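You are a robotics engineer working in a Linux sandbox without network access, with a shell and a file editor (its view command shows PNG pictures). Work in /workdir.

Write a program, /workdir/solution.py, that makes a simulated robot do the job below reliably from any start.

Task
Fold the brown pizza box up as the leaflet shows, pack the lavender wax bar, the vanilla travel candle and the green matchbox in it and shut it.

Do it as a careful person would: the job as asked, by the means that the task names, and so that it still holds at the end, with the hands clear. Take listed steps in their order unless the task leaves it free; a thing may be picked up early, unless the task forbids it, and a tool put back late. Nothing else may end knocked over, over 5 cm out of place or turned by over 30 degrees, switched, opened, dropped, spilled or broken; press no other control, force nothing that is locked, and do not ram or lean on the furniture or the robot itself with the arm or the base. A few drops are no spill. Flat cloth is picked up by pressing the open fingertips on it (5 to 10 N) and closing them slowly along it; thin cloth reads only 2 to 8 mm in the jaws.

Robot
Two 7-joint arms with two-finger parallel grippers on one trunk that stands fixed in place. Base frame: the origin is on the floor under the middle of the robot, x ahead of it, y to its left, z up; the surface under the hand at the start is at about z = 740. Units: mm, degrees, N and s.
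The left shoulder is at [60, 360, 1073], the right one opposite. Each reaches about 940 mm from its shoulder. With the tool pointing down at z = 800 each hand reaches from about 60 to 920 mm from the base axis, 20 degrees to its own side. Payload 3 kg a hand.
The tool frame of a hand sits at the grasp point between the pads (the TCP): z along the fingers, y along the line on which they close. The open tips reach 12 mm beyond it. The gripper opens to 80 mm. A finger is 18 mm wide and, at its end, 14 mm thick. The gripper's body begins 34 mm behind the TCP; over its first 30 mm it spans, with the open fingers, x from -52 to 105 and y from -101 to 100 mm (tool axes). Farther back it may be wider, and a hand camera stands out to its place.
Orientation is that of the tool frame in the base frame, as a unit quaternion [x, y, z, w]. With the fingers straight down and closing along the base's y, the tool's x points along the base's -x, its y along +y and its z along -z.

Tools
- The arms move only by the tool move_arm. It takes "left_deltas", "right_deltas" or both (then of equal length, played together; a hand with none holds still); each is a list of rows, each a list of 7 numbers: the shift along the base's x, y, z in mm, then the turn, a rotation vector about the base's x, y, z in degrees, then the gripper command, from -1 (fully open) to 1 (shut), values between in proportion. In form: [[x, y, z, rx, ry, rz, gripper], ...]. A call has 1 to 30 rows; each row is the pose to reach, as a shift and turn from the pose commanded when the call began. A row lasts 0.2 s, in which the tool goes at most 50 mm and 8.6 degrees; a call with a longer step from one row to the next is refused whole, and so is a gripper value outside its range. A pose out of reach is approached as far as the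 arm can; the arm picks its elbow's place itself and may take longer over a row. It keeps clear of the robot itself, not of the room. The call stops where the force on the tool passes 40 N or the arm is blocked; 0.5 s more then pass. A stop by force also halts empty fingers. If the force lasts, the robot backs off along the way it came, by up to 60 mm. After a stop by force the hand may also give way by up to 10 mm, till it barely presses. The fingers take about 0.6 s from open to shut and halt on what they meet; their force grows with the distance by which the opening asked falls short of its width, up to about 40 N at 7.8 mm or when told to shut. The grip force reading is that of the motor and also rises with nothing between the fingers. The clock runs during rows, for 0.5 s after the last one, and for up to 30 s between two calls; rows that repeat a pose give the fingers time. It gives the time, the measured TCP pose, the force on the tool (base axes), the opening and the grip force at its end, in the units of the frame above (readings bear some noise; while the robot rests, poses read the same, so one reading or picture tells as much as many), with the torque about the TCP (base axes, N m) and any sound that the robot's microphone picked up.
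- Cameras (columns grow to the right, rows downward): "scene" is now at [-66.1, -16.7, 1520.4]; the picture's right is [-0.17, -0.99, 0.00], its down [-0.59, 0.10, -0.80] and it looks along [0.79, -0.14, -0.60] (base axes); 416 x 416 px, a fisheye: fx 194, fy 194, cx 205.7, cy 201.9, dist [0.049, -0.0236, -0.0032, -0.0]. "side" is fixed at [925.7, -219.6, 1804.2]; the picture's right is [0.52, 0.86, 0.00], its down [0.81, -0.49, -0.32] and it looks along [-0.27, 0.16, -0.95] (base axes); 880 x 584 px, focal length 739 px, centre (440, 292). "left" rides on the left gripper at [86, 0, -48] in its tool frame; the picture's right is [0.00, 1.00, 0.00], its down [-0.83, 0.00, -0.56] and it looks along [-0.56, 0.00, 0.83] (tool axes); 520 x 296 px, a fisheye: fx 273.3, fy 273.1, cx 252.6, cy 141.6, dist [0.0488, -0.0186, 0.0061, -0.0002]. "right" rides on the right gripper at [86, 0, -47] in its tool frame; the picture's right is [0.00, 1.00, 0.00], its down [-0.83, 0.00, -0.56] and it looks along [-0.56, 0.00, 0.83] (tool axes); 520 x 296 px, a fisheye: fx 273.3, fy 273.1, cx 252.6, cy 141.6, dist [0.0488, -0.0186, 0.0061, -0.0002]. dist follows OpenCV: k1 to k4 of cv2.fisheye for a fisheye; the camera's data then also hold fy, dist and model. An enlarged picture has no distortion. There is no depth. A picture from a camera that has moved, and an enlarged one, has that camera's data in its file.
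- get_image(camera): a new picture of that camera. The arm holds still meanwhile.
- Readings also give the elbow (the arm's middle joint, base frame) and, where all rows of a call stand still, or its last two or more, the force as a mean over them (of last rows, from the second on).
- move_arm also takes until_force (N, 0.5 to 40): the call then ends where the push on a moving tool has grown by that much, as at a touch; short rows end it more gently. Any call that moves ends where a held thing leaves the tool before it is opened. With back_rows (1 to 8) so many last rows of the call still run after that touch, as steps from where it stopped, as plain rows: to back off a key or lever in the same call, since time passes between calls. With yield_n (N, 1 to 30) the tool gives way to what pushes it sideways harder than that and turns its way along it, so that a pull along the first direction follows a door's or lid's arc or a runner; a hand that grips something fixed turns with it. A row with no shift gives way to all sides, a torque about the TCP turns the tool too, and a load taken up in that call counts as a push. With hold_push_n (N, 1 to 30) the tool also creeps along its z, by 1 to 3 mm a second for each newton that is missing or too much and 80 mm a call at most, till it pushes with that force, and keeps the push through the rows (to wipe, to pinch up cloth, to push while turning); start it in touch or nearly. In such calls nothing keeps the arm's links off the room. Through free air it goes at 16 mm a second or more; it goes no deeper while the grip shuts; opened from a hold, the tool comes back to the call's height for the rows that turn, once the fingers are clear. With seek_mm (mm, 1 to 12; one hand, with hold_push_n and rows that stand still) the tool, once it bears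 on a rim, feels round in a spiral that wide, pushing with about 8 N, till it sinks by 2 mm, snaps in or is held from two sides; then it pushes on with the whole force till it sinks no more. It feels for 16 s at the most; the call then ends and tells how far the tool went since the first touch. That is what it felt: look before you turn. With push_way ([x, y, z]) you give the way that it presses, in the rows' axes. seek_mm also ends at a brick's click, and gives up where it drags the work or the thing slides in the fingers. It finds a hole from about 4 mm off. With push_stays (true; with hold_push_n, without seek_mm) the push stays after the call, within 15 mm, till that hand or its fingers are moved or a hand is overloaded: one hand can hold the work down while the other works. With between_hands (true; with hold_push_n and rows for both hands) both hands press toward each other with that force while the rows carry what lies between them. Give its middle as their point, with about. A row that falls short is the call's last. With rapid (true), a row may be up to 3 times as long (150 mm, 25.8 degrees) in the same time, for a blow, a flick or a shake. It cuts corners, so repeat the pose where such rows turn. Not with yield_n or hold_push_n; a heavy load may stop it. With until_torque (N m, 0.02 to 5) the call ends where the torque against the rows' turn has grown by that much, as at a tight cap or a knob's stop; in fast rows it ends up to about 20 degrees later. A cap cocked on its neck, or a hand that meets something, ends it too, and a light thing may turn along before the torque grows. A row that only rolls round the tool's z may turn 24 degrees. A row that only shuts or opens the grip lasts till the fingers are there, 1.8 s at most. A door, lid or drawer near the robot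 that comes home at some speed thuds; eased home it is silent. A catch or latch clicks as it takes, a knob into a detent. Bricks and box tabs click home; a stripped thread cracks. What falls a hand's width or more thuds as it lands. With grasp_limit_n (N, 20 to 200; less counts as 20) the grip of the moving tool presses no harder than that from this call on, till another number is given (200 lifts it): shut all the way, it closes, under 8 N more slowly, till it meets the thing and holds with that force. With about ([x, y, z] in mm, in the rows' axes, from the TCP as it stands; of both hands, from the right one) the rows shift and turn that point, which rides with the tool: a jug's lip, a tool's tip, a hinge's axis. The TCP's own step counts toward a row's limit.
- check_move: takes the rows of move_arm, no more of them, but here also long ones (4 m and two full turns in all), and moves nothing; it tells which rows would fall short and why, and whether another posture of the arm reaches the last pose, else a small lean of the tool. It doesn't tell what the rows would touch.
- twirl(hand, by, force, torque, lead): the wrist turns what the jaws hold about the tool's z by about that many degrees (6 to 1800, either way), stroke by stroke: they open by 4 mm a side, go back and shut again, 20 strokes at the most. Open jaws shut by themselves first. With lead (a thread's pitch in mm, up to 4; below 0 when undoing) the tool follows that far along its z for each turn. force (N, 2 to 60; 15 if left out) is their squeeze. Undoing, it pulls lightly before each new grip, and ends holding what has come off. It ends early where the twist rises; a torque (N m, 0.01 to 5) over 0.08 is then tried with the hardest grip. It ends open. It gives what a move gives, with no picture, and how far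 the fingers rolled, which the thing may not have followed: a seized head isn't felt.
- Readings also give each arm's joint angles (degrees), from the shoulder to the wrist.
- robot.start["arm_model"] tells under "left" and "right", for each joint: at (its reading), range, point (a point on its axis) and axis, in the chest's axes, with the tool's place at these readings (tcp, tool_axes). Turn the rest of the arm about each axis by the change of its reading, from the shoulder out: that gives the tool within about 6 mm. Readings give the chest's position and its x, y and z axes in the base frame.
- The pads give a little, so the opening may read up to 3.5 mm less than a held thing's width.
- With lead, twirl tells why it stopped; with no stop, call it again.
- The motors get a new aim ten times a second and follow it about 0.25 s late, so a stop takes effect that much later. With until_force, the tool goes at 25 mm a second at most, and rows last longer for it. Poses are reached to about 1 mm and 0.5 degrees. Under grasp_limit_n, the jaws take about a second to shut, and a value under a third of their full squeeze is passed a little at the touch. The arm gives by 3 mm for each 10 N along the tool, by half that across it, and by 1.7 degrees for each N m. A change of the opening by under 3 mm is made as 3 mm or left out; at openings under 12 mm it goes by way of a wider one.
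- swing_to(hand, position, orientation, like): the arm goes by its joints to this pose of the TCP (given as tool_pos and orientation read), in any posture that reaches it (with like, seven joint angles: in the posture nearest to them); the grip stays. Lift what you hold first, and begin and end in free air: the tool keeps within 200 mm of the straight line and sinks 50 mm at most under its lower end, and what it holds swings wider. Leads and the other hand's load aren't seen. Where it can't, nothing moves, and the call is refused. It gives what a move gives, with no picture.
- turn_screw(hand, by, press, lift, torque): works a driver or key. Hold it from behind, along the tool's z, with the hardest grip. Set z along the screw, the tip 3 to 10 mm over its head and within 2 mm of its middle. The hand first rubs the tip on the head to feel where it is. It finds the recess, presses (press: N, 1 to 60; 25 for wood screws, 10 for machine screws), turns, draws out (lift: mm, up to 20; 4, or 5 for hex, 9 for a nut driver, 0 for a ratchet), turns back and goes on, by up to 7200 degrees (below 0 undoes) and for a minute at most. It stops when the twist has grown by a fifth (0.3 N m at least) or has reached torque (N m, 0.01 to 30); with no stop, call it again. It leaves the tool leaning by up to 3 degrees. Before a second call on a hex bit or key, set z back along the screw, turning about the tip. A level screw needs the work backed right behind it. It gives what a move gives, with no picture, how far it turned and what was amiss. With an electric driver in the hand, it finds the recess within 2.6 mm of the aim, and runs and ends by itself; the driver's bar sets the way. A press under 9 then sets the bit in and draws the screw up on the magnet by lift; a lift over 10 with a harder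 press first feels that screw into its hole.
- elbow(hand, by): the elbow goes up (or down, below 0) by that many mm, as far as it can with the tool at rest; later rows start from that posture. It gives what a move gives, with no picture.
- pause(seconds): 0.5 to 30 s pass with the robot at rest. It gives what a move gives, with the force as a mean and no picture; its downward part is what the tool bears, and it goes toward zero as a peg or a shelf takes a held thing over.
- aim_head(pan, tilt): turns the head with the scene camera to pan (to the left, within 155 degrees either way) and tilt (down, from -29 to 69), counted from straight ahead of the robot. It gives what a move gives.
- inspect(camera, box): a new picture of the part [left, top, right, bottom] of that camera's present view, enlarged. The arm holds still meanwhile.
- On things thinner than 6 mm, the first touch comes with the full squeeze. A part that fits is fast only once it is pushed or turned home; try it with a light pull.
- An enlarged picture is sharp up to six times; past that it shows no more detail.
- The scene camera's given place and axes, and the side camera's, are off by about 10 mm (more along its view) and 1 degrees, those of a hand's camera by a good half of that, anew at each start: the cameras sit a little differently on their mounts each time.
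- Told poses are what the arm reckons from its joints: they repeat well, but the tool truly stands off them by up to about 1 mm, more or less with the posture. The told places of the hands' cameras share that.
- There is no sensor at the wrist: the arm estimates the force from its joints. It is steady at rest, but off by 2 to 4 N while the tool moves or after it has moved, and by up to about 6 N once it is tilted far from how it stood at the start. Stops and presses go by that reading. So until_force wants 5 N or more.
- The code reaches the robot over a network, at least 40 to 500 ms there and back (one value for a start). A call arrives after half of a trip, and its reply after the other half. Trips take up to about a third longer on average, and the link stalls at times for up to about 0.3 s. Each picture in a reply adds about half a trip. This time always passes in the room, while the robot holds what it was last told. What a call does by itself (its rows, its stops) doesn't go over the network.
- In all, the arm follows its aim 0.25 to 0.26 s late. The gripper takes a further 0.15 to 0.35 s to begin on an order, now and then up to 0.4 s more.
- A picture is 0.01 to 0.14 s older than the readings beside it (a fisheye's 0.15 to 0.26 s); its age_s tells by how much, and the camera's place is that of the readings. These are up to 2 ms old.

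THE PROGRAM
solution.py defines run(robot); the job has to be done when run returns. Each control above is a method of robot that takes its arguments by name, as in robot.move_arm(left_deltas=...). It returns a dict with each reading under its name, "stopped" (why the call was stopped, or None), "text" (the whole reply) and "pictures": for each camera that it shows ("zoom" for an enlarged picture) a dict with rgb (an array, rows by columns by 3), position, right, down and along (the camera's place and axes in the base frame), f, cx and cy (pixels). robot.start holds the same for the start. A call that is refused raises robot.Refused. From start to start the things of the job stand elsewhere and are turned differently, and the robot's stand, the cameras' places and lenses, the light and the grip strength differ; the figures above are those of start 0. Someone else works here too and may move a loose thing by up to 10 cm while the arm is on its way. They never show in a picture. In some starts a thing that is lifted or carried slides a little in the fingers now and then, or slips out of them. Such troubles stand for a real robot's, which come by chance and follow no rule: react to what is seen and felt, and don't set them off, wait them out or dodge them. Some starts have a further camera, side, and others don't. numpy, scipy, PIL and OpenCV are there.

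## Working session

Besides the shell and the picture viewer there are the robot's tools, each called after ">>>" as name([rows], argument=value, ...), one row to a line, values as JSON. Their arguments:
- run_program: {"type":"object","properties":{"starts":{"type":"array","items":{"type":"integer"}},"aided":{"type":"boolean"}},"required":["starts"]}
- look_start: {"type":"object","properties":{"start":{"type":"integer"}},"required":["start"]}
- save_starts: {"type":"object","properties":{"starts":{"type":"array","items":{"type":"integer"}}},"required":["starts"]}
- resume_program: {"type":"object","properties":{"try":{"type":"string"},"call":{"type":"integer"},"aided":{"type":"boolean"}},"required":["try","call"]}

Start 0 reads:
time_s: 0.0
left_tool_pos: [606.0, 113.2, 1041.1]
left_orientation: [0.0, 1.0, 0.0, 0.0]
left_contact_force: [0.0, 0.0, 0.0]
left_wrist_torque: [0.0, 0.0, 0.0]
left_opening: 80.0
left_grasp_force: 0.0
left_joint angles: [19.5, 10.3, 5.1, 109.8, -1.0, 60.0, 25.0]
left_elbow: [187.1, 307.1, 1369.0]
right_tool_pos: [492.8, -429.6, 1001.2]
right_orientation: [0.0, 1.0, 0.0, 0.0]
right_contact_force: [0.0, 0.0, 0.0]
right_wrist_torque: [0.0, 0.0, 0.0]
right_opening: 80.0
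right_grasp_force: 0.1
right_joint angles: [-10.2, -13.3, 1.1, 144.6, 0.3, 48.7, -9.4]
right_elbow: [67.1, -360.0, 1400.0]
chest position: [0.0, -0.2, 1072.9]
chest axes: [[1.0, 0.0, 0.0], [0.0, 1.0, 0.0], [0.0, 0.0, 1.0]]
head pan, tilt: [-9.7, 36.6]
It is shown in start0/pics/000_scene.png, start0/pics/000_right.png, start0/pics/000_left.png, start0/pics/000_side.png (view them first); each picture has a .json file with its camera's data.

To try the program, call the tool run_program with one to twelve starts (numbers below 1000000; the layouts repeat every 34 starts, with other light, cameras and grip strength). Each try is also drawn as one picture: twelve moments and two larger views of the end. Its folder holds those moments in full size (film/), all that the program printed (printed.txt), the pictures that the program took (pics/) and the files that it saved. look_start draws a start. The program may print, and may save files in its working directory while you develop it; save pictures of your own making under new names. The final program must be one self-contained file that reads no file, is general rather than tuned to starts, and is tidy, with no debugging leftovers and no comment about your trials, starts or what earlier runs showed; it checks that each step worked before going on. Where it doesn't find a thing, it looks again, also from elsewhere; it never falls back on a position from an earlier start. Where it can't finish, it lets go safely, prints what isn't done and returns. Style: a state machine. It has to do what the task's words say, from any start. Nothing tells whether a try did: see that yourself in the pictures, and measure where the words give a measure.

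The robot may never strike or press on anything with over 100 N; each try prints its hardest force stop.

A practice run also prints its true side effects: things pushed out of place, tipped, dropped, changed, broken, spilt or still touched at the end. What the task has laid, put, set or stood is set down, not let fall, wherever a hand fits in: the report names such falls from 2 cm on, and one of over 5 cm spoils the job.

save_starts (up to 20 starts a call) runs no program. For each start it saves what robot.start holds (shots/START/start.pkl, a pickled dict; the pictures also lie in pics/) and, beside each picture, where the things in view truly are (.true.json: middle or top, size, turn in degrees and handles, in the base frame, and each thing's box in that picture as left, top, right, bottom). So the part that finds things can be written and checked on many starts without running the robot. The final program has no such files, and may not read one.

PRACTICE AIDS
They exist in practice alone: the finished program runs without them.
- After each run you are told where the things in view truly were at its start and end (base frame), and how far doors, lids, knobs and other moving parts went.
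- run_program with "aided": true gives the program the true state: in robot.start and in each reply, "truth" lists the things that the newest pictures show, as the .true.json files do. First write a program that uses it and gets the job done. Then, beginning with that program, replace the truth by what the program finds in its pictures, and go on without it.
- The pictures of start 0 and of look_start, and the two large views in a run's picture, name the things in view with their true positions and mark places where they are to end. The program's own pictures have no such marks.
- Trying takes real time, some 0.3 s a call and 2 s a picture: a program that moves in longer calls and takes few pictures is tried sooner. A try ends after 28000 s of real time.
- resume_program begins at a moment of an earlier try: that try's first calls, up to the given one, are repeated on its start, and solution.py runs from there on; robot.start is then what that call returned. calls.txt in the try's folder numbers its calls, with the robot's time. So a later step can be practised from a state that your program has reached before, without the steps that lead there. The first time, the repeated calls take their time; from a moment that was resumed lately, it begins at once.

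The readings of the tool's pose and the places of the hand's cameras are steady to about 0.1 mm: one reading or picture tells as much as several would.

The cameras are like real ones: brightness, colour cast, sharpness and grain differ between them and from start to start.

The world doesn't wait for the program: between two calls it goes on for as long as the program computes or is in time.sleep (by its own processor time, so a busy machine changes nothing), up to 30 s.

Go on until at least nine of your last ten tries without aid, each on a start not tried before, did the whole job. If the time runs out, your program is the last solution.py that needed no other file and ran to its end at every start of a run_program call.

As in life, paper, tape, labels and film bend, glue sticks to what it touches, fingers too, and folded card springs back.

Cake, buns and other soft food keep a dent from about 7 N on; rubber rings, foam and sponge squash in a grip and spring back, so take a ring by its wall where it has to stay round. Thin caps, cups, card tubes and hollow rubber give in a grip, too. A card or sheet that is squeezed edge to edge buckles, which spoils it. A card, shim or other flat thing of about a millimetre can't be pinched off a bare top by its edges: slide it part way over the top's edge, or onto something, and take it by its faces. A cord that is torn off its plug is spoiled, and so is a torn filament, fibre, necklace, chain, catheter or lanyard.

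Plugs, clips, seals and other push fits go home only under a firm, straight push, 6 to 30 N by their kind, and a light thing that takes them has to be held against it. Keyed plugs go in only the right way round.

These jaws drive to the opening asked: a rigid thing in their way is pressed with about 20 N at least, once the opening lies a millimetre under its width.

```bash
cd /workdir; ls -laR . | head -50; for f in start0/pics/*.json; do echo $f; cat $f; echo; done; nproc; free -g; python3 -c "import cv2, scipy, numpy; print(cv2.__version__, scipy.__version__, numpy.__version__)"; pip list 2>/dev/null
```

```text
.:
total 16
drwxr-xr-x  4 agent agent 4096 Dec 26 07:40 .
drwxr-xr-x 22 root  root  4096 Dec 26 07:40 ..
drwxr-xr-x  2 agent agent 4096 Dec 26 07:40 pics
drwxr-xr-x  3 agent agent 4096 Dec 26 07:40 start0

./pics:
total 8
drwxr-xr-x 2 agent agent 4096 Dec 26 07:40 .
drwxr-xr-x 4 agent agent 4096 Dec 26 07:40 ..

./start0:
total 12
drwxr-xr-x 3 agent agent 4096 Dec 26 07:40 .
drwxr-xr-x 4 agent agent 4096 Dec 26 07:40 ..
drwxr-xr-x 2 agent agent 4096 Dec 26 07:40 pics

./start0/pics:
total 1484
drwxr-xr-x 2 agent agent   4096 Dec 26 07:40 .
drwxr-xr-x 3 agent agent   4096 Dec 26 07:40 ..
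-rw-r--r-- 1 agent agent    269 Jan  1  1970 000_left.json
-rw-r--r-- 1 agent agent 253481 Jan  1  1970 000_left.png
-rw-r--r-- 1 agent agent    272 Jan  1  1970 000_right.json
-rw-r--r-- 1 agent agent 195847 Jan  1  1970 000_right.png
-rw-r--r-- 1 agent agent    270 Jan  1  1970 000_scene.json
-rw-r--r-- 1 agent agent 264488 Jan  1  1970 000_scene.png
-rw-r--r-- 1 agent agent    195 Jan  1  1970 000_side.json
-rw-r--r-- 1 agent agent 774692 Jan  1  1970 000_side.png
start0/pics/000_left.json
{"position": [520.3, 113.1, 1088.4], "right": [0.0001, 1.0, 0.0012], "down": [0.8271, -0.0008, 0.5622], "along": [0.5622, 0.0009, -0.8271], "f": 273.3, "cx": 252.6, "cy": 141.6, "fy": 273.1, "dist": [0.0488, -0.0186, 0.0061, -0.0002], "model": "fisheye", "age_s": 0.21}
start0/pics/000_right.json
{"position": [407.4, -429.9, 1048.7], "right": [-0.0003, 1.0, 0.0012], "down": [0.8268, -0.0005, 0.5625], "along": [0.5625, 0.0011, -0.8268], "f": 273.3, "cx": 252.6, "cy": 141.6, "fy": 273.1, "dist": [0.0488, -0.0186, 0.0061, -0.0002], "model": "fisheye", "age_s": 0.166}
start0/pics/000_scene.json
{"position": [-66.1, -16.7, 1520.4], "right": [-0.1682, -0.9858, 0.0], "down": [-0.5878, 0.1003, -0.8028], "along": [0.7914, -0.135, -0.5962], "f": 194.0, "cx": 205.7, "cy": 201.9, "fy": 194.0, "dist": [0.049, -0.0236, -0.0032, -0.0], "model": "fisheye", "age_s": 0.189}
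start0/pics/000_side.json
{"position": [925.7, -219.6, 1804.2], "right": [0.5173, 0.8558, 0.0], "down": [0.8117, -0.4907, -0.3168], "along": [-0.2711, 0.1639, -0.9485], "f": 738.9, "cx": 440.0, "cy": 292.0, "age_s": 0.04}
2
               total        used        free      shared  buff/cache   available
Mem:               3           0           3           0           0           3
Swap:              0           0           0
4.12.0 1.16.1 2.3.5
```

View /workdir/start0/pics/000_scene.png

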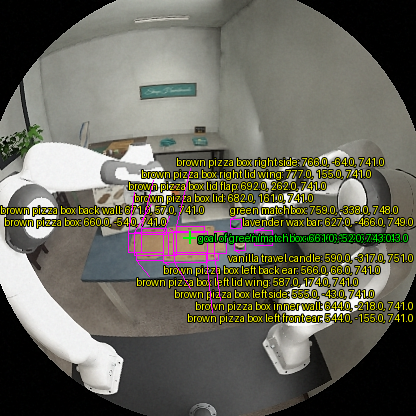

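View /workdir/start0/pics/000_side.png

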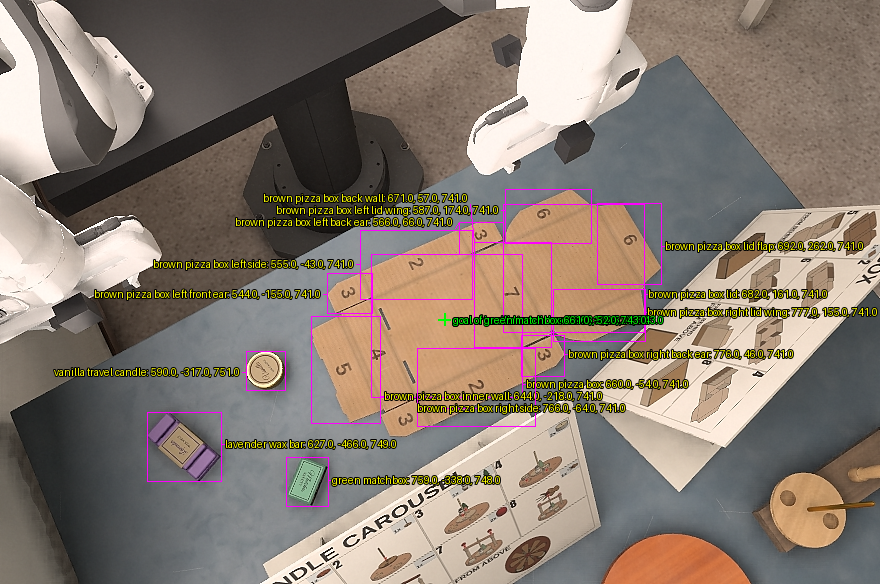

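View /workdir/start0/pics/000_left.png

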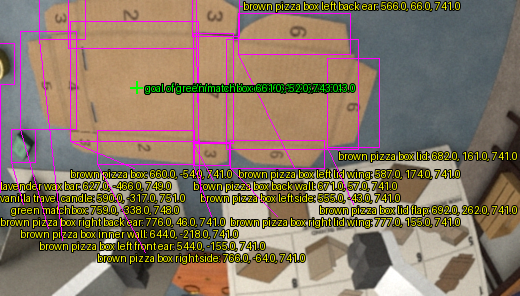

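View /workdir/start0/pics/000_right.png

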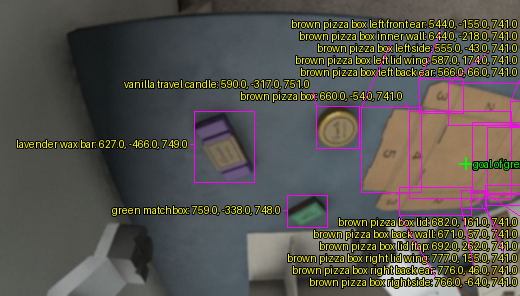

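>>> save_starts(starts=[0,1,2,3,4,5,6,7,8,9,10,11,12,13,14,15,16,17,18,19])

```text
shots/0: start.pkl, pics/000_scene.true.json, pics/000_right.true.json, pics/000_left.true.json, pics/000_side.true.json
shots/1: start.pkl, pics/000_scene.true.json, pics/000_right.true.json, pics/000_left.true.json, pics/000_side.true.json
shots/2: start.pkl, pics/000_scene.true.json, pics/000_right.true.json, pics/000_left.true.json, pics/000_side.true.json
shots/3: start.pkl, pics/000_scene.true.json, pics/000_right.true.json, pics/000_left.true.json, pics/000_side.true.json
shots/4: start.pkl, pics/000_scene.true.json, pics/000_right.true.json, pics/000_left.true.json, pics/000_side.true.json
shots/5: start.pkl, pics/000_scene.true.json, pics/000_right.true.json, pics/000_left.true.json, pics/000_side.true.json
shots/6: start.pkl, pics/000_scene.true.json, pics/000_right.true.json, pics/000_left.true.json, pics/000_side.true.json
shots/7: start.pkl, pics/000_scene.true.json, pics/000_right.true.json, pics/000_left.true.json, pics/000_side.true.json
shots/8: start.pkl, pics/000_scene.true.json, pics/000_right.true.json, pics/000_left.true.json, pics/000_side.true.json
shots/9: start.pkl, pics/000_scene.true.json, pics/000_right.true.json, pics/000_left.true.json, pics/000_side.true.json
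shots/10: start.pkl, pics/000_scene.true.json, pics/000_right.true.json, pics/000_left.true.json, pics/000_side.true.json
shots/11: start.pkl, pics/000_scene.true.json, pics/000_right.true.json, pics/000_left.true.json, pics/000_side.true.json
shots/12: start.pkl, pics/000_scene.true.json, pics/000_right.true.json, pics/000_left.true.json, pics/000_side.true.json
shots/13: start.pkl, pics/000_scene.true.json, pics/000_right.true.json, pics/000_left.true.json, pics/000_side.true.json
shots/14: start.pkl, pics/000_scene.true.json, pics/000_right.true.json, pics/000_left.true.json, pics/000_side.true.json
shots/15: start.pkl, pics/000_scene.true.json, pics/000_right.true.json, pics/000_left.true.json, pics/000_side.true.json
shots/16: start.pkl, pics/000_scene.true.json, pics/000_right.true.json, pics/000_left.true.json, pics/000_side.true.json
shots/17: start.pkl, pics/000_scene.true.json, pics/000_right.true.json, pics/000_left.true.json, pics/000_side.true.json
shots/18: start.pkl, pics/000_scene.true.json, pics/000_right.true.json, pics/000_left.true.json, pics/000_side.true.json
shots/19: start.pkl, pics/000_scene.true.json, pics/000_right.true.json, pics/000_left.true.json, pics/000_side.true.json
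```

```bash
cd /workdir; ls -R shots | head -40; cat shots/0/pics/*side*.true.json
```

```text
shots:
0
1
10
11
12
13
14
15
16
17
18
19
2
3
4
5
6
7
8
9

shots/0:
pics
start.pkl

shots/0/pics:
000_left.json
000_left.png
000_left.true.json
000_right.json
000_right.png
000_right.true.json
000_scene.json
000_scene.png
000_scene.true.json
000_side.json
000_side.png
000_side.true.json

{"time_s": 0.0, "things": [{"name": "brown pizza box", "centre": [660.0, -54.0, 741.0], "size": [163.0, 173.0, 3.0], "yaw": -6.0, "tilt": 0, "foot_top_z": [740.0, 743.0], "box": [371, 254, 522, 397]}, {"name": "lavender wax bar", "centre": [627.0, -466.0, 749.0], "size": [100.0, 44.0, 18.0], "yaw": -159.0, "tilt": 0, "foot_top_z": [740.0, 758.0], "box": [147, 412, 221, 481]}, {"name": "brown pizza box inside", "top": [661.0, -52.0, 743.0], "size": [136.0, 136.0], "yaw": -6.0}, {"name": "vanilla travel candle", "centre": [590.0, -317.0, 751.0], "size": [54.0, 54.0, 21.0], "yaw": -169.0, "tilt": 0, "foot_top_z": [740.0, 761.0], "box": [246, 351, 285, 390]}, {"name": "green matchbox", "centre": [759.0, -338.0, 748.0], "size": [56.0, 37.0, 17.0], "yaw": -51.0, "tilt": 0, "foot_top_z": [740.0, 757.0], "box": [286, 457, 328, 506]}, {"name": "brown pizza box left back ear", "centre": [566.0, 66.0, 741.0], "handles": [[578.0, 86.0, 741.0]], "moves": "turns", "axis": [1.0, -0.1, 0.0], "pivot": [563.0, 40.0, 741.0], "now": 0.0, "shut_open": [90.0, 0.0], "box": [459, 222, 503, 254]}, {"name": "brown pizza box left lid wing", "centre": [587.0, 174.0, 741.0], "handles": [[575.0, 186.0, 741.0]], "moves": "turns", "axis": [0.1, 1.0, 0.0], "pivot": [605.0, 169.0, 741.0], "now": 0.0, "shut_open": [90.0, 0.0], "box": [505, 189, 591, 243]}, {"name": "brown pizza box back wall", "centre": [671.0, 57.0, 741.0], "moves":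 "turns", "axis": [1.0, -0.1, 0.0], "pivot": [669.0, 32.0, 741.0], "now": -0.0, "shut_open": [90.0, 0.0], "box": [474, 242, 551, 347]}, {"name": "brown pizza box lid", "centre": [682.0, 161.0, 741.0], "moves": "turns", "axis": [1.0, -0.1, 0.0], "pivot": [674.0, 80.0, 741.0], "now": 0.0, "shut_open": [90.0, 0.0], "box": [503, 204, 644, 332]}, {"name": "brown pizza box left side", "centre": [555.0, -43.0, 741.0], "moves": "turns", "axis": [0.1, 1.0, 0.0], "pivot": [579.0, -46.0, 741.0], "now": 0.0, "shut_open": [90.0, 0.0], "box": [360, 230, 472, 299]}, {"name": "brown pizza box lid flap", "centre": [692.0, 262.0, 741.0], "handles": [[693.0, 274.0, 741.0]], "moves": "turns", "axis": [1.0, -0.1, 0.0], "pivot": [690.0, 242.0, 741.0], "now": 0.0, "shut_open": [90.0, 0.0], "box": [597, 203, 661, 284]}, {"name": "brown pizza box right lid wing", "centre": [777.0, 155.0, 741.0], "handles": [[792.0, 165.0, 741.0]], "moves": "turns", "axis": [-0.1, -1.0, 0.0], "pivot": [758.0, 154.0, 741.0], "now": 0.0, "shut_open": [90.0, 0.0], "box": [553, 289, 645, 341]}, {"name": "brown pizza box right back ear", "centre": [776.0, 46.0, 741.0], "handles": [[774.0, 66.0, 741.0]], "moves": "turns", "axis": [1.0, -0.1, 0.0], "pivot": [774.0, 19.0, 741.0], "now": 0.0, "shut_open": [90.0, 0.0], "box": [521, 335, 564, 376]}, {"name": "brown pizza box inner wall", "centre": [644.0, -218.0, 741.0], "handles": [[643.0, -234.0, 741.0]], "moves": "turns", "axis": [-1.0, 0.1, 0.0], "pivot": [647.0, -194.0, 741.0], "now": 0.0, "shut_open": [90.0, 0.0], "box": [311, 316, 380, 423]}, {"name": "brown pizza box left front ear", "centre": [544.0, -155.0, 741.0], "handles": [[552.0, -179.0, 741.0]], "moves": "turns", "axis": [-1.0, 0.1, 0.0], "pivot": [547.0, -126.0, 741.0], "now": -0.0, "shut_open": [90.0, 0.0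], "box": [327, 273, 372, 313]}, {"name": "brown pizza box right side", "centre": [766.0, -64.0, 741.0], "moves": "turns", "axis": [-0.1, -1.0, 0.0], "pivot": [742.0, -62.0, 741.0], "now": 0.0, "shut_open": [90.0, 0.0], "box": [417, 348, 535, 426]}]}
```

>>> save_starts(starts=[20,21,22,23,24,25,26,27,28,29,30,31,32,33,34,35,36,37,38,39])

```text
shots/20: start.pkl, pics/000_scene.true.json, pics/000_right.true.json, pics/000_left.true.json, pics/000_side.true.json
shots/21: start.pkl, pics/000_scene.true.json, pics/000_right.true.json, pics/000_left.true.json, pics/000_side.true.json
shots/22: start.pkl, pics/000_scene.true.json, pics/000_right.true.json, pics/000_left.true.json, pics/000_side.true.json
shots/23: start.pkl, pics/000_scene.true.json, pics/000_right.true.json, pics/000_left.true.json, pics/000_side.true.json
shots/24: start.pkl, pics/000_scene.true.json, pics/000_right.true.json, pics/000_left.true.json, pics/000_side.true.json
shots/25: start.pkl, pics/000_scene.true.json, pics/000_right.true.json, pics/000_left.true.json, pics/000_side.true.json
shots/26: start.pkl, pics/000_scene.true.json, pics/000_right.true.json, pics/000_left.true.json, pics/000_side.true.json
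shots/27: start.pkl, pics/000_scene.true.json, pics/000_right.true.json, pics/000_left.true.json, pics/000_side.true.json
shots/28: start.pkl, pics/000_scene.true.json, pics/000_right.true.json, pics/000_left.true.json, pics/000_side.true.json
shots/29: start.pkl, pics/000_scene.true.json, pics/000_right.true.json, pics/000_left.true.json, pics/000_side.true.json
shots/30: start.pkl, pics/000_scene.true.json, pics/000_right.true.json, pics/000_left.true.json, pics/000_side.true.json
shots/31: start.pkl, pics/000_scene.true.json, pics/000_right.true.json, pics/000_left.true.json, pics/000_side.true.json
shots/32: start.pkl, pics/000_scene.true.json, pics/000_right.true.json, pics/000_left.true.json, pics/000_side.true.json
shots/33: start.pkl, pics/000_scene.true.json, pics/000_right.true.json, pics/000_left.true.json, pics/000_side.true.json
shots/34: start.pkl, pics/000_scene.true.json, pics/000_right.true.json, pics/000_left.true.json, pics/000_side.true.json
shots/35: start.pkl, pics/000_scene.true.json, pics/000_right.true.json, pics/000_left.true.json, pics/000_side.true.json
shots/36: start.pkl, pics/000_scene.true.json, pics/000_right.true.json, pics/000_left.true.json, pics/000_side.true.json
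shots/37: start.pkl, pics/000_scene.true.json, pics/000_right.true.json, pics/000_left.true.json, pics/000_side.true.json
shots/38: start.pkl, pics/000_scene.true.json, pics/000_right.true.json, pics/000_left.true.json, pics/000_side.true.json
shots/39: start.pkl, pics/000_scene.true.json, pics/000_right.true.json, pics/000_left.true.json, pics/000_side.true.json
```

```bash
cd /workdir; cat > tools_sum.py <<'E'
import json,glob,pickle,os
import numpy as np
for s in range(40):
    st=pickle.load(open(f'shots/{s}/start.pkl','rb'))
    T={}
    for f in glob.glob(f'shots/{s}/pics/*.true.json'):
        for t in json.load(open(f))['things']:
            T[t['name']]=t
    print(s, list(st['pictures'].keys()), st['left_tool_pos'], st['right_tool_pos'])
    for n,t in T.items():
        if 'moves' not in t:
            print('    ',n,t.get('centre',t.get('top')),t['size'],t['yaw'])
E
python3 tools_sum.py; python3 -c "
import pickle
st=pickle.load(open('/workdir/shots/0/start.pkl','rb'))
for k,v in st.items():
    if k!='pictures': print(k,v)
print({k:(v if k!='rgb' else v.shape) for k,v in st['pictures']['left'].items()})
"
```

```text
0 ['scene', 'right', 'left', 'side'] [606.0, 113.2, 1041.1] [492.8, -429.6, 1001.2]
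     brown pizza box [660.0, -54.0, 741.0] [163.0, 173.0, 3.0] -6.0
     lavender wax bar [627.0, -466.0, 749.0] [100.0, 44.0, 18.0] -159.0
     brown pizza box inside [661.0, -52.0, 743.0] [136.0, 136.0] -6.0
     vanilla travel candle [590.0, -317.0, 751.0] [54.0, 54.0, 21.0] -169.0
     green matchbox [759.0, -338.0, 748.0] [56.0, 37.0, 17.0] -51.0
1 ['scene', 'right', 'left', 'side'] [547.8, 105.0, 989.0] [507.9, -391.1, 990.2]
     brown pizza box [711.0, -51.0, 741.0] [163.0, 173.0, 3.0] -14.0
     lavender wax bar [745.0, -297.0, 749.0] [100.0, 44.0, 18.0] -176.0
     brown pizza box inside [712.0, -49.0, 743.0] [136.0, 136.0] -14.0
     vanilla travel candle [749.0, -413.0, 751.0] [54.0, 54.0, 21.0] -53.0
     green matchbox [620.0, -385.0, 748.0] [56.0, 37.0, 17.0] -12.0
2 ['scene', 'right', 'left', 'side'] [408.4, 40.2, 1052.7] [447.1, -357.3, 996.6]
     brown pizza box [624.0, 42.0, 741.0] [163.0, 173.0, 3.0] -19.0
     lavender wax bar [787.0, -216.0, 749.0] [100.0, 44.0, 18.0] -33.0
     brown pizza box inside [625.0, 44.0, 743.0] [136.0, 136.0] -19.0
     vanilla travel candle [645.0, -293.0, 751.0] [54.0, 54.0, 21.0] 95.0
     green matchbox [781.0, -312.0, 748.0] [56.0, 37.0, 17.0] -157.0
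3 ['scene', 'right', 'left', 'side'] [478.8, 78.4, 984.8] [563.3, -390.0, 1001.6]
     brown pizza box [606.0, -73.0, 741.0] [163.0, 173.0, 3.0] -8.0
     lavender wax bar [649.0, -343.0, 749.0] [100.0, 44.0, 18.0] 108.0
     brown pizza box inside [607.0, -72.0, 743.0] [136.0, 136.0] -8.0
     vanilla travel candle [523.0, -347.0, 751.0] [54.0, 54.0, 21.0] 48.0
     green matchbox [779.0, -101.0, 748.0] [56.0, 37.0, 17.0] 96.0
4 ['scene', 'right', 'left', 'side'] [482.0, 56.3, 1020.1] [422.6, -381.9, 1004.4]
     brown pizza box [552.0, -36.0, 741.0] [163.0, 173.0, 3.0] 0.0
     lavender wax bar [632.0, -413.0, 749.0] [100.0, 44.0, 18.0] 177.0
     brown pizza box inside [552.0, -34.0, 743.0] [136.0, 136.0] 0.0
     vanilla travel candle [610.0, -325.0, 751.0] [54.0, 54.0, 21.0] 37.0
     green matchbox [513.0, -314.0, 748.0] [56.0, 37.0, 17.0] -32.0
5 ['scene', 'right', 'left', 'side'] [607.3, -18.9, 1015.3] [470.6, -413.5, 1014.6]
     brown pizza box [650.0, -76.0, 741.0] [163.0, 173.0, 3.0] -15.0
     lavender wax bar [770.0, -381.0, 749.0] [100.0, 44.0, 18.0] -133.0
     brown pizza box inside [650.0, -74.0, 743.0] [136.0, 136.0] -15.0
     vanilla travel candle [632.0, -353.0, 751.0] [54.0, 54.0, 21.0] -168.0
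     green matchbox [609.0, -443.0, 748.0] [56.0, 37.0, 17.0] 45.0
6 ['scene', 'right', 'left', 'side'] [482.9, 41.5, 1014.9] [471.1, -380.0, 1035.2]
     brown pizza box [585.0, -80.0, 741.0] [163.0, 173.0, 3.0] -14.0
     lavender wax bar [712.0, -317.0, 749.0] [100.0, 44.0, 18.0] -173.0
     brown pizza box inside [586.0, -78.0, 743.0] [136.0, 136.0] -14.0
     vanilla travel candle [751.0, -228.0, 751.0] [54.0, 54.0, 21.0] 76.0
     green matchbox [687.0, -433.0, 748.0] [56.0, 37.0, 17.0] -178.0
7 ['scene', 'right', 'left', 'side'] [581.9, 42.3, 994.2] [467.5, -368.9, 1032.1]
     brown pizza box [645.0, -81.0, 741.0] [163.0, 173.0, 3.0] -9.0
     lavender wax bar [644.0, -439.0, 749.0] [100.0, 44.0, 18.0] -173.0
     brown pizza box inside [645.0, -79.0, 743.0] [136.0, 136.0] -9.0
     vanilla travel candle [546.0, -382.0, 751.0] [54.0, 54.0, 21.0] 6.0
     green matchbox [761.0, -292.0, 748.0] [56.0, 37.0, 17.0] -19.0
8 ['scene', 'right', 'left', 'side'] [405.8, 59.7, 1048.9] [510.2, -353.0, 980.2]
     brown pizza box [598.0, 53.0, 741.0] [163.0, 173.0, 3.0] 15.0
     lavender wax bar [723.0, -325.0, 749.0] [100.0, 44.0, 18.0] -113.0
     brown pizza box inside [598.0, 54.0, 743.0] [136.0, 136.0] 15.0
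     vanilla travel candle [631.0, -417.0, 751.0] [54.0, 54.0, 21.0] 172.0
     green matchbox [598.0, -315.0, 748.0] [56.0, 37.0, 17.0] 36.0
9 ['scene', 'right', 'left', 'side'] [483.6, 38.5, 1013.8] [491.8, -337.8, 1071.6]
     brown pizza box [616.0, -14.0, 741.0] [163.0, 173.0, 3.0] 10.0
     lavender wax bar [582.0, -268.0, 749.0] [100.0, 44.0, 18.0] 97.0
     brown pizza box inside [616.0, -13.0, 743.0] [136.0, 136.0] 10.0
     vanilla travel candle [569.0, -402.0, 751.0] [54.0, 54.0, 21.0] 156.0
     green matchbox [798.0, -258.0, 748.0] [56.0, 37.0, 17.0] -70.0
10 ['scene', 'right', 'left', 'side'] [614.4, 127.5, 1071.5] [544.8, -324.3, 1046.6]
     brown pizza box [652.0, 23.0, 741.0] [163.0, 173.0, 3.0] -7.0
     lavender wax bar [579.0, -298.0, 749.0] [100.0, 44.0, 18.0] -151.0
     brown pizza box inside [652.0, 25.0, 743.0] [136.0, 136.0] -7.0
     vanilla travel candle [700.0, -249.0, 751.0] [54.0, 54.0, 21.0] 16.0
     green matchbox [824.0, -316.0, 748.0] [56.0, 37.0, 17.0] 111.0
11 ['scene', 'right', 'left', 'side'] [478.2, 81.9, 1044.8] [461.6, -378.7, 1038.4]
     brown pizza box [669.0, 3.0, 741.0] [163.0, 173.0, 3.0] 27.0
     lavender wax bar [744.0, -364.0, 749.0] [100.0, 44.0, 18.0] -7.0
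     brown pizza box inside [668.0, 5.0, 743.0] [136.0, 136.0] 27.0
     vanilla travel candle [610.0, -255.0, 751.0] [54.0, 54.0, 21.0] 92.0
     green matchbox [591.0, -419.0, 748.0] [56.0, 37.0, 17.0] 114.0
12 ['scene', 'right', 'left', 'side'] [634.4, 40.8, 999.4] [534.7, -444.6, 1055.4]
     brown pizza box [644.0, -31.0, 741.0] [163.0, 173.0, 3.0] 23.0
     lavender wax bar [560.0, -413.0, 749.0] [100.0, 44.0, 18.0] -19.0
     brown pizza box inside [644.0, -29.0, 743.0] [136.0, 136.0] 23.0
     vanilla travel candle [581.0, -273.0, 751.0] [54.0, 54.0, 21.0] -167.0
     green matchbox [698.0, -415.0, 748.0] [56.0, 37.0, 17.0] 88.0
13 ['scene', 'right', 'left', 'side'] [631.6, 133.4, 1070.2] [541.0, -413.7, 1053.5]
     brown pizza box [696.0, -19.0, 741.0] [163.0, 173.0, 3.0] 19.0
     lavender wax bar [806.0, -329.0, 749.0] [100.0, 44.0, 18.0] -148.0
     brown pizza box inside [695.0, -18.0, 743.0] [136.0, 136.0] 19.0
     vanilla travel candle [696.0, -282.0, 751.0] [54.0, 54.0, 21.0] 169.0
     green matchbox [617.0, -387.0, 748.0] [56.0, 37.0, 17.0] 29.0
14 ['scene', 'right', 'left', 'side'] [479.0, 76.3, 1015.2] [548.6, -309.4, 1016.5]
     brown pizza box [626.0, 77.0, 741.0] [163.0, 173.0, 3.0] -4.0
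     lavender wax bar [763.0, -246.0, 749.0] [100.0, 44.0, 18.0] 107.0
     brown pizza box inside [626.0, 79.0, 743.0] [136.0, 136.0] -4.0
     vanilla travel candle [553.0, -214.0, 751.0] [54.0, 54.0, 21.0] -6.0
     green matchbox [684.0, -372.0, 748.0] [56.0, 37.0, 17.0] 16.0
15 ['scene', 'right', 'left', 'side'] [535.9, -8.8, 989.7] [438.8, -361.6, 1074.6]
     brown pizza box [592.0, -96.0, 741.0] [163.0, 173.0, 3.0] 27.0
     lavender wax bar [768.0, -377.0, 749.0] [100.0, 44.0, 18.0] 80.0
     brown pizza box inside [591.0, -95.0, 743.0] [136.0, 136.0] 27.0
     vanilla travel candle [580.0, -390.0, 751.0] [54.0, 54.0, 21.0] 166.0
     green matchbox [769.0, -204.0, 748.0] [56.0, 37.0, 17.0] -60.0
16 ['scene', 'right', 'left', 'side'] [577.7, 135.2, 1066.7] [511.0, -347.4, 1002.3]
     brown pizza box [604.0, -11.0, 741.0] [163.0, 173.0, 3.0] -22.0
     lavender wax bar [643.0, -356.0, 749.0] [100.0, 44.0, 18.0] 13.0
     brown pizza box inside [604.0, -10.0, 743.0] [136.0, 136.0] -22.0
     vanilla travel candle [710.0, -248.0, 751.0] [54.0, 54.0, 21.0] -172.0
     green matchbox [765.0, -158.0, 748.0] [56.0, 37.0, 17.0] 114.0
17 ['scene', 'right', 'left', 'side'] [406.3, 56.0, 1050.1] [525.0, -405.3, 1065.3]
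     brown pizza box [671.0, 39.0, 741.0] [163.0, 173.0, 3.0] 14.0
     lavender wax bar [669.0, -281.0, 749.0] [100.0, 44.0, 18.0] 39.0
     brown pizza box inside [671.0, 41.0, 743.0] [136.0, 136.0] 14.0
     vanilla travel candle [544.0, -216.0, 751.0] [54.0, 54.0, 21.0] -90.0
     green matchbox [753.0, -389.0, 748.0] [56.0, 37.0, 17.0] -81.0
18 ['scene', 'right', 'left', 'side'] [679.1, 123.6, 1052.7] [387.0, -387.4, 985.2]
     brown pizza box [602.0, -46.0, 741.0] [163.0, 173.0, 3.0] -8.0
     lavender wax bar [586.0, -279.0, 749.0] [100.0, 44.0, 18.0] 157.0
     brown pizza box inside [602.0, -44.0, 743.0] [136.0, 136.0] -8.0
     vanilla travel candle [584.0, -390.0, 751.0] [54.0, 54.0, 21.0] -88.0
     green matchbox [715.0, -315.0, 748.0] [56.0, 37.0, 17.0] 162.0
19 ['scene', 'right', 'left', 'side'] [529.9, 173.9, 1014.1] [565.9, -353.9, 1043.6]
     brown pizza box [641.0, 71.0, 741.0] [163.0, 173.0, 3.0] 2.0
     lavender wax bar [651.0, -299.0, 749.0] [100.0, 44.0, 18.0] 6.0
     brown pizza box inside [641.0, 73.0, 743.0] [136.0, 136.0] 2.0
     vanilla travel candle [660.0, -177.0, 751.0] [54.0, 54.0, 21.0] 107.0
     green matchbox [517.0, -181.0, 748.0] [56.0, 37.0, 17.0] 11.0
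20 ['scene', 'right', 'left', 'side'] [618.4, 113.4, 1027.3] [482.2, -332.9, 1051.0]
     brown pizza box [708.0, 7.0, 741.0] [163.0, 173.0, 3.0] 2.0
     lavender wax bar [609.0, -279.0, 749.0] [100.0, 44.0, 18.0] -93.0
     brown pizza box inside [708.0, 8.0, 743.0] [136.0, 136.0] 2.0
     vanilla travel candle [714.0, -284.0, 751.0] [54.0, 54.0, 21.0] -124.0
     green matchbox [794.0, -296.0, 748.0] [56.0, 37.0, 17.0] -79.0
21 ['scene', 'right', 'left', 'side'] [587.0, 23.6, 1078.2] [441.5, -351.1, 1027.6]
     brown pizza box [641.0, -113.0, 741.0] [163.0, 173.0, 3.0] 11.0
     lavender wax bar [703.0, -373.0, 749.0] [100.0, 44.0, 18.0] 15.0
     brown pizza box inside [641.0, -111.0, 743.0] [136.0, 136.0] 11.0
     vanilla travel candle [543.0, -348.0, 751.0] [54.0, 54.0, 21.0] 96.0
     green matchbox [816.0, -238.0, 748.0] [56.0, 37.0, 17.0] -147.0
22 ['scene', 'right', 'left', 'side'] [481.3, 61.6, 1020.9] [443.9, -290.4, 1074.0]
     brown pizza box [639.0, 37.0, 741.0] [163.0, 173.0, 3.0] 11.0
     lavender wax bar [755.0, -343.0, 749.0] [100.0, 44.0, 18.0] -101.0
     brown pizza box inside [639.0, 39.0, 743.0] [136.0, 136.0] 11.0
     vanilla travel candle [650.0, -362.0, 751.0] [54.0, 54.0, 21.0] -59.0
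     green matchbox [746.0, -196.0, 748.0] [56.0, 37.0, 17.0] -45.0
23 ['scene', 'right', 'left', 'side'] [612.0, 212.2, 1032.1] [492.3, -295.8, 989.1]
     brown pizza box [654.0, 27.0, 741.0] [163.0, 173.0, 3.0] -13.0
     lavender wax bar [662.0, -213.0, 749.0] [100.0, 44.0, 18.0] 6.0
     brown pizza box inside [654.0, 29.0, 743.0] [136.0, 136.0] -13.0
     vanilla travel candle [637.0, -302.0, 751.0] [54.0, 54.0, 21.0] -129.0
     green matchbox [809.0, -205.0, 748.0] [56.0, 37.0, 17.0] 58.0
24 ['scene', 'right', 'left', 'side'] [406.6, 55.4, 1071.4] [477.1, -392.1, 1036.7]
     brown pizza box [711.0, 31.0, 741.0] [163.0, 173.0, 3.0] -7.0
     lavender wax bar [781.0, -315.0, 749.0] [100.0, 44.0, 18.0] 170.0
     brown pizza box inside [711.0, 33.0, 743.0] [136.0, 136.0] -7.0
     vanilla travel candle [760.0, -419.0, 751.0] [54.0, 54.0, 21.0] 101.0
     green matchbox [639.0, -280.0, 748.0] [56.0, 37.0, 17.0] 154.0
25 ['scene', 'right', 'left', 'side'] [558.1, 140.3, 973.9] [548.8, -253.9, 1035.7]
     brown pizza box [654.0, 154.0, 741.0] [163.0, 173.0, 3.0] 23.0
     lavender wax bar [731.0, -216.0, 749.0] [100.0, 44.0, 18.0] -122.0
     brown pizza box inside [653.0, 156.0, 743.0] [136.0, 136.0] 23.0
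     vanilla travel candle [613.0, -290.0, 751.0] [54.0, 54.0, 21.0] 22.0
     green matchbox [834.0, -236.0, 748.0] [56.0, 37.0, 17.0] -102.0
26 ['scene', 'right', 'left', 'side'] [615.8, -0.3, 1078.5] [502.6, -435.9, 1072.1]
     brown pizza box [572.0, -54.0, 741.0] [163.0, 173.0, 3.0] 12.0
     lavender wax bar [715.0, -268.0, 749.0] [100.0, 44.0, 18.0] -160.0
     brown pizza box inside [572.0, -52.0, 743.0] [136.0, 136.0] 12.0
     vanilla travel candle [705.0, -387.0, 751.0] [54.0, 54.0, 21.0] 72.0
     green matchbox [522.0, -300.0, 748.0] [56.0, 37.0, 17.0] 127.0
27 ['scene', 'right', 'left', 'side'] [482.4, 58.0, 1036.1] [413.3, -310.9, 1030.4]
     brown pizza box [584.0, 0.0, 741.0] [163.0, 173.0, 3.0] -15.0
     lavender wax bar [688.0, -280.0, 749.0] [100.0, 44.0, 18.0] 90.0
     brown pizza box inside [584.0, 2.0, 743.0] [136.0, 136.0] -15.0
     vanilla travel candle [546.0, -303.0, 751.0] [54.0, 54.0, 21.0] -6.0
     green matchbox [763.0, -345.0, 748.0] [56.0, 37.0, 17.0] -74.0
28 ['scene', 'right', 'left', 'side'] [482.6, 50.1, 1002.4] [545.4, -379.6, 1018.6]
     brown pizza box [598.0, 5.0, 741.0] [163.0, 173.0, 3.0] 0.0
     lavender wax bar [671.0, -320.0, 749.0] [100.0, 44.0, 18.0] -143.0
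     brown pizza box inside [598.0, 7.0, 743.0] [136.0, 136.0] 0.0
     vanilla travel candle [507.0, -354.0, 751.0] [54.0, 54.0, 21.0] -128.0
     green matchbox [715.0, -224.0, 748.0] [56.0, 37.0, 17.0] -108.0
29 ['scene', 'right', 'left', 'side'] [579.9, 127.2, 1060.1] [499.2, -311.4, 1004.4]
     brown pizza box [720.0, 86.0, 741.0] [163.0, 173.0, 3.0] 5.0
     lavender wax bar [810.0, -296.0, 749.0] [100.0, 44.0, 18.0] 102.0
     brown pizza box inside [720.0, 87.0, 743.0] [136.0, 136.0] 5.0
     vanilla travel candle [635.0, -260.0, 751.0] [54.0, 54.0, 21.0] -94.0
     green matchbox [783.0, -164.0, 748.0] [56.0, 37.0, 17.0] 22.0
30 ['scene', 'right', 'left', 'side'] [516.9, -26.9, 1059.2] [406.7, -534.2, 1048.3]
     brown pizza box [600.0, -139.0, 741.0] [163.0, 173.0, 3.0] -16.0
     lavender wax bar [596.0, -389.0, 749.0] [100.0, 44.0, 18.0] -49.0
     brown pizza box inside [601.0, -137.0, 743.0] [136.0, 136.0] -16.0
     vanilla travel candle [565.0, -515.0, 751.0] [54.0, 54.0, 21.0] -38.0
     green matchbox [688.0, -485.0, 748.0] [56.0, 37.0, 17.0] -166.0
31 ['scene', 'right', 'left', 'side'] [624.0, 168.4, 987.4] [555.5, -339.4, 980.4]
     brown pizza box [623.0, 28.0, 741.0] [163.0, 173.0, 3.0] 7.0
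     lavender wax bar [692.0, -410.0, 749.0] [100.0, 44.0, 18.0] -150.0
     brown pizza box inside [623.0, 30.0, 743.0] [136.0, 136.0] 7.0
     vanilla travel candle [614.0, -241.0, 751.0] [54.0, 54.0, 21.0] -28.0
     green matchbox [712.0, -202.0, 748.0] [56.0, 37.0, 17.0] -111.0
32 ['scene', 'right', 'left', 'side'] [531.3, 84.6, 984.5] [587.2, -338.7, 1011.6]
     brown pizza box [689.0, 3.0, 741.0] [163.0, 173.0, 3.0] 4.0
     lavender wax bar [835.0, -262.0, 749.0] [100.0, 44.0, 18.0] -142.0
     brown pizza box inside [689.0, 5.0, 743.0] [136.0, 136.0] 4.0
     vanilla travel candle [657.0, -279.0, 751.0] [54.0, 54.0, 21.0] -53.0
     green matchbox [752.0, -422.0, 748.0] [56.0, 37.0, 17.0] 100.0
33 ['scene', 'right', 'left', 'side'] [480.7, 66.5, 989.0] [472.9, -342.2, 1046.2]
     brown pizza box [591.0, 6.0, 741.0] [163.0, 173.0, 3.0] -9.0
     lavender wax bar [632.0, -286.0, 749.0] [100.0, 44.0, 18.0] 12.0
     brown pizza box inside [591.0, 8.0, 743.0] [136.0, 136.0] -9.0
     vanilla travel candle [752.0, -263.0, 751.0] [54.0, 54.0, 21.0] -147.0
     green matchbox [709.0, -409.0, 748.0] [56.0, 37.0, 17.0] 140.0
34 ['scene', 'right', 'left', 'side'] [604.3, 99.3, 1078.8] [474.1, -391.5, 1043.1]
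     brown pizza box [660.0, -54.0, 741.0] [163.0, 173.0, 3.0] -6.0
     lavender wax bar [627.0, -466.0, 749.0] [100.0, 44.0, 18.0] -159.0
     brown pizza box inside [661.0, -52.0, 743.0] [136.0, 136.0] -6.0
     vanilla travel candle [590.0, -317.0, 751.0] [54.0, 54.0, 21.0] -169.0
     green matchbox [759.0, -338.0, 748.0] [56.0, 37.0, 17.0] -51.0
35 ['scene', 'right', 'left', 'side'] [405.9, 60.9, 1081.1] [472.7, -337.6, 982.0]
     brown pizza box [711.0, -51.0, 741.0] [163.0, 173.0, 3.0] -14.0
     lavender wax bar [745.0, -297.0, 749.0] [100.0, 44.0, 18.0] -176.0
     brown pizza box inside [712.0, -49.0, 743.0] [136.0, 136.0] -14.0
     vanilla travel candle [749.0, -413.0, 751.0] [54.0, 54.0, 21.0] -53.0
     green matchbox [620.0, -385.0, 748.0] [56.0, 37.0, 17.0] -12.0
36 ['scene', 'right', 'left', 'side'] [577.0, 166.2, 1015.7] [542.7, -439.9, 998.4]
     brown pizza box [624.0, 42.0, 741.0] [163.0, 173.0, 3.0] -19.0
     lavender wax bar [787.0, -216.0, 749.0] [100.0, 44.0, 18.0] -33.0
     brown pizza box inside [625.0, 44.0, 743.0] [136.0, 136.0] -19.0
     vanilla travel candle [645.0, -293.0, 751.0] [54.0, 54.0, 21.0] 95.0
     green matchbox [781.0, -312.0, 748.0] [56.0, 37.0, 17.0] -157.0
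37 ['scene', 'right', 'left', 'side'] [673.0, 15.3, 988.3] [489.7, -344.5, 1004.6]
     brown pizza box [606.0, -73.0, 741.0] [163.0, 173.0, 3.0] -8.0
     lavender wax bar [649.0, -343.0, 749.0] [100.0, 44.0, 18.0] 108.0
     brown pizza box inside [607.0, -72.0, 743.0] [136.0, 136.0] -8.0
     vanilla travel candle [523.0, -347.0, 751.0] [54.0, 54.0, 21.0] 48.0
     green matchbox [779.0, -101.0, 748.0] [56.0, 37.0, 17.0] 96.0
38 ['scene', 'right', 'left', 'side'] [626.9, 9.0, 984.2] [408.5, -359.3, 1005.9]
     brown pizza box [552.0, -36.0, 741.0] [163.0, 173.0, 3.0] 0.0
     lavender wax bar [632.0, -413.0, 749.0] [100.0, 44.0, 18.0] 177.0
     brown pizza box inside [552.0, -34.0, 743.0] [136.0, 136.0] 0.0
     vanilla travel candle [610.0, -325.0, 751.0] [54.0, 54.0, 21.0] 37.0
     green matchbox [513.0, -314.0, 748.0] [56.0, 37.0, 17.0] -32.0
39 ['scene', 'right', 'left', 'side'] [620.7, -2.0, 993.6] [495.3, -412.4, 1025.3]
     brown pizza box [650.0, -76.0, 741.0] [163.0, 173.0, 3.0] -15.0
     lavender wax bar [770.0, -381.0, 749.0] [100.0, 44.0, 18.0] -133.0
     brown pizza box inside [650.0, -74.0, 743.0] [136.0, 136.0] -15.0
     vanilla travel candle [632.0, -353.0, 751.0] [54.0, 54.0, 21.0] -168.0
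     green matchbox [609.0, -443.0, 748.0] [56.0, 37.0, 17.0] 45.0
stopped None
text time_s: 0.0
left_tool_pos: [606.0, 113.2, 1041.1]
left_orientation: [0.0, 1.0, 0.0, 0.0]
left_contact_force: [0.0, 0.0, 0.0]
left_wrist_torque: [0.0, 0.0, 0.0]
left_opening: 80.0
left_grasp_force: 0.0
left_joint angles: [19.5, 10.3, 5.1, 109.8, -1.0, 60.0, 25.0]
left_elbow: [187.1, 307.1, 1369.0]
right_tool_pos: [492.8, -429.6, 1001.2]
right_orientation: [0.0, 1.0, 0.0, 0.0]
right_contact_force: [0.0, 0.0, 0.0]
right_wrist_torque: [0.0, 0.0, 0.0]
right_opening: 80.0
right_grasp_force: 0.1
right_joint angles: [-10.2, -13.3, 1.1, 144.6, 0.3, 48.7, -9.4]
right_elbow: [67.1, -360.0, 1400.0]
chest position: [0.0, -0.2, 1072.9]
chest axes: [[1.0, 0.0, 0.0], [0.0, 1.0, 0.0], [0.0, 0.0, 1.0]]
head pan, tilt: [-9.7, 36.6]
time_s 0.0
left_tool_pos [606.0, 113.2, 1041.1]
left_orientation [0.0, 1.0, 0.0, 0.0]
left_contact_force [0.0, 0.0, 0.0]
left_wrist_torque [0.0, 0.0, 0.0]
left_opening 80.0
left_grasp_force 0.0
left_joint angles [19.5, 10.3, 5.1, 109.8, -1.0, 60.0, 25.0]
left_elbow [187.1, 307.1, 1369.0]
right_tool_pos [492.8, -429.6, 1001.2]
right_orientation [0.0, 1.0, 0.0, 0.0]
right_contact_force [0.0, 0.0, 0.0]
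right_wrist_torque [0.0, 0.0, 0.0]
right_opening 80.0
right_grasp_force 0.1
right_joint angles [-10.2, -13.3, 1.1, 144.6, 0.3, 48.7, -9.4]
right_elbow [67.1, -360.0, 1400.0]
chest position [0.0, -0.2, 1072.9]
chest axes [[1.0, 0.0, 0.0], [0.0, 1.0, 0.0], [0.0, 0.0, 1.0]]
head pan, tilt [-9.7, 36.6]
arm_model {'left': {'at': [19.53, 10.32, 5.05, 109.79, -1.04, 59.96, 25.02], 'range': [[-164.0, 164.0], [-99.0, 99.0], [-164.0, 164.0], [6.0, 174.0], [-164.0, 164.0], [-33.0, 179.0], [-209.0, 119.0]], 'point': [[60.0, 360.0, 0.0], [60.0, 360.0, 0.0], [113.4, 341.1, 310.9], [187.1, 307.2, 296.2], [526.3, 150.5, 175.2], [526.3, 150.5, 175.2], [606.0, 113.3, 68.1]], 'axis': [[0.0, 0.0, -1.0], [0.3343, 0.9425, 0.0], [-0.1689, 0.0599, -0.9838], [0.4147, 0.9098, -0.0158], [-0.7842, 0.3661, 0.501], [0.423, 0.9061, -0.0001], [0.0004, -0.0001, 1.0]], 'slides': [False, False, False, False, False, False, False], 'tcp': [606.0, 113.3, -31.9], 'tool_axes': [[-1.0, 0.0, 0.0004], [0.0, 1.0, 0.0001], [-0.0004, 0.0001, -1.0]]}, 'right': {'at': [-10.2, -13.34, 1.06, 144.62, 0.31, 48.73, -9.4], 'range': [[-164.0, 164.0], [-99.0, 99.0], [-164.0, 164.0], [6.0, 174.0], [-164.0, 164.0], [-33.0, 179.0], [-209.0, 119.0]], 'point': [[60.0, -360.0, 0.0], [60.0, -360.0, 0.0], [-11.8, -347.1, 307.5], [67.5, -359.8, 326.5], [406.0, -415.3, 135.2], [406.0, -415.3, 135.2], [492.8, -429.6, 28.2]], 'axis': [[0.0, 0.0, 1.0], [0.1771, 0.9842, 0.0], [-0.2272, 0.0409, 0.973], [0.1593, 0.9872, -0.0043], [0.7415, -0.1225, -0.6597], [0.1628, 0.9867, -0.0002], [-0.0001, -0.0002, -1.0]], 'slides': [False, False, False, False, False, False, False], 'tcp': [492.8, -429.6, -71.8], 'tool_axes': [[-1.0, -0.0005, 0.0001], [-0.0005, 1.0, -0.0002], [-0.0001, -0.0002, -1.0]]}}
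{'position': array([ 520.3,  113.1, 1088.4]), 'right': array([1.0e-04, 1.0e+00, 1.2e-03]), 'down': array([ 8.271e-01, -8.000e-04,  5.622e-01]), 'along': array([ 0.5622,  0.0009, -0.8271]), 'f': 273.3, 'cx': 252.6, 'cy': 141.6, 'fy': 273.1, 'dist': array([ 0.0488, -0.0186,  0.0061, -0.0002]), 'model': 'fisheye', 'age_s': 0.21, 'rgb': (296, 520, 3)}
```

```bash
cd /workdir; cat > tools_mont.py <<'E'
import sys,cv2,numpy as np
def mont(files,cols,out,w=None,labels=None):
    ims=[cv2.imread(f) if isinstance(f,str) else f for f in files]
    if w: ims=[cv2.resize(i,(w,int(i.shape[0]*w/i.shape[1])),interpolation=cv2.INTER_AREA if w<i.shape[1] else cv2.INTER_CUBIC) for i in ims]
    H=max(i.shape[0] for i in ims); W=max(i.shape[1] for i in ims)
    rows=(len(ims)+cols-1)//cols
    M=np.zeros((rows*H,cols*W,3),np.uint8)
    for k,i in enumerate(ims):
        r,c=divmod(k,cols); M[r*H:r*H+i.shape[0],c*W:c*W+i.shape[1]]=i
        lab=labels[k] if labels else (files[k].split('/')[-1] if isinstance(files[k],str) else str(k))
        cv2.putText(M,lab,(c*W+3,r*H+14),0,0.5,(0,255,255),1)
    cv2.imwrite(out,M)
if __name__=='__main__':
    mont(sys.argv[4:],int(sys.argv[2]),sys.argv[1],int(sys.argv[3]) or None)
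E
mkdir -p v; python3 tools_mont.py v/a.png 3 600 shots/{1,2,3,4,5,8,11,15,25}/pics/000_side.png;  python3 tools_mont.py v/b.png 3 0 shots/{0,1,2,3,4,5,8,11,15}/pics/000_scene.png
```

```text
(no output)
```

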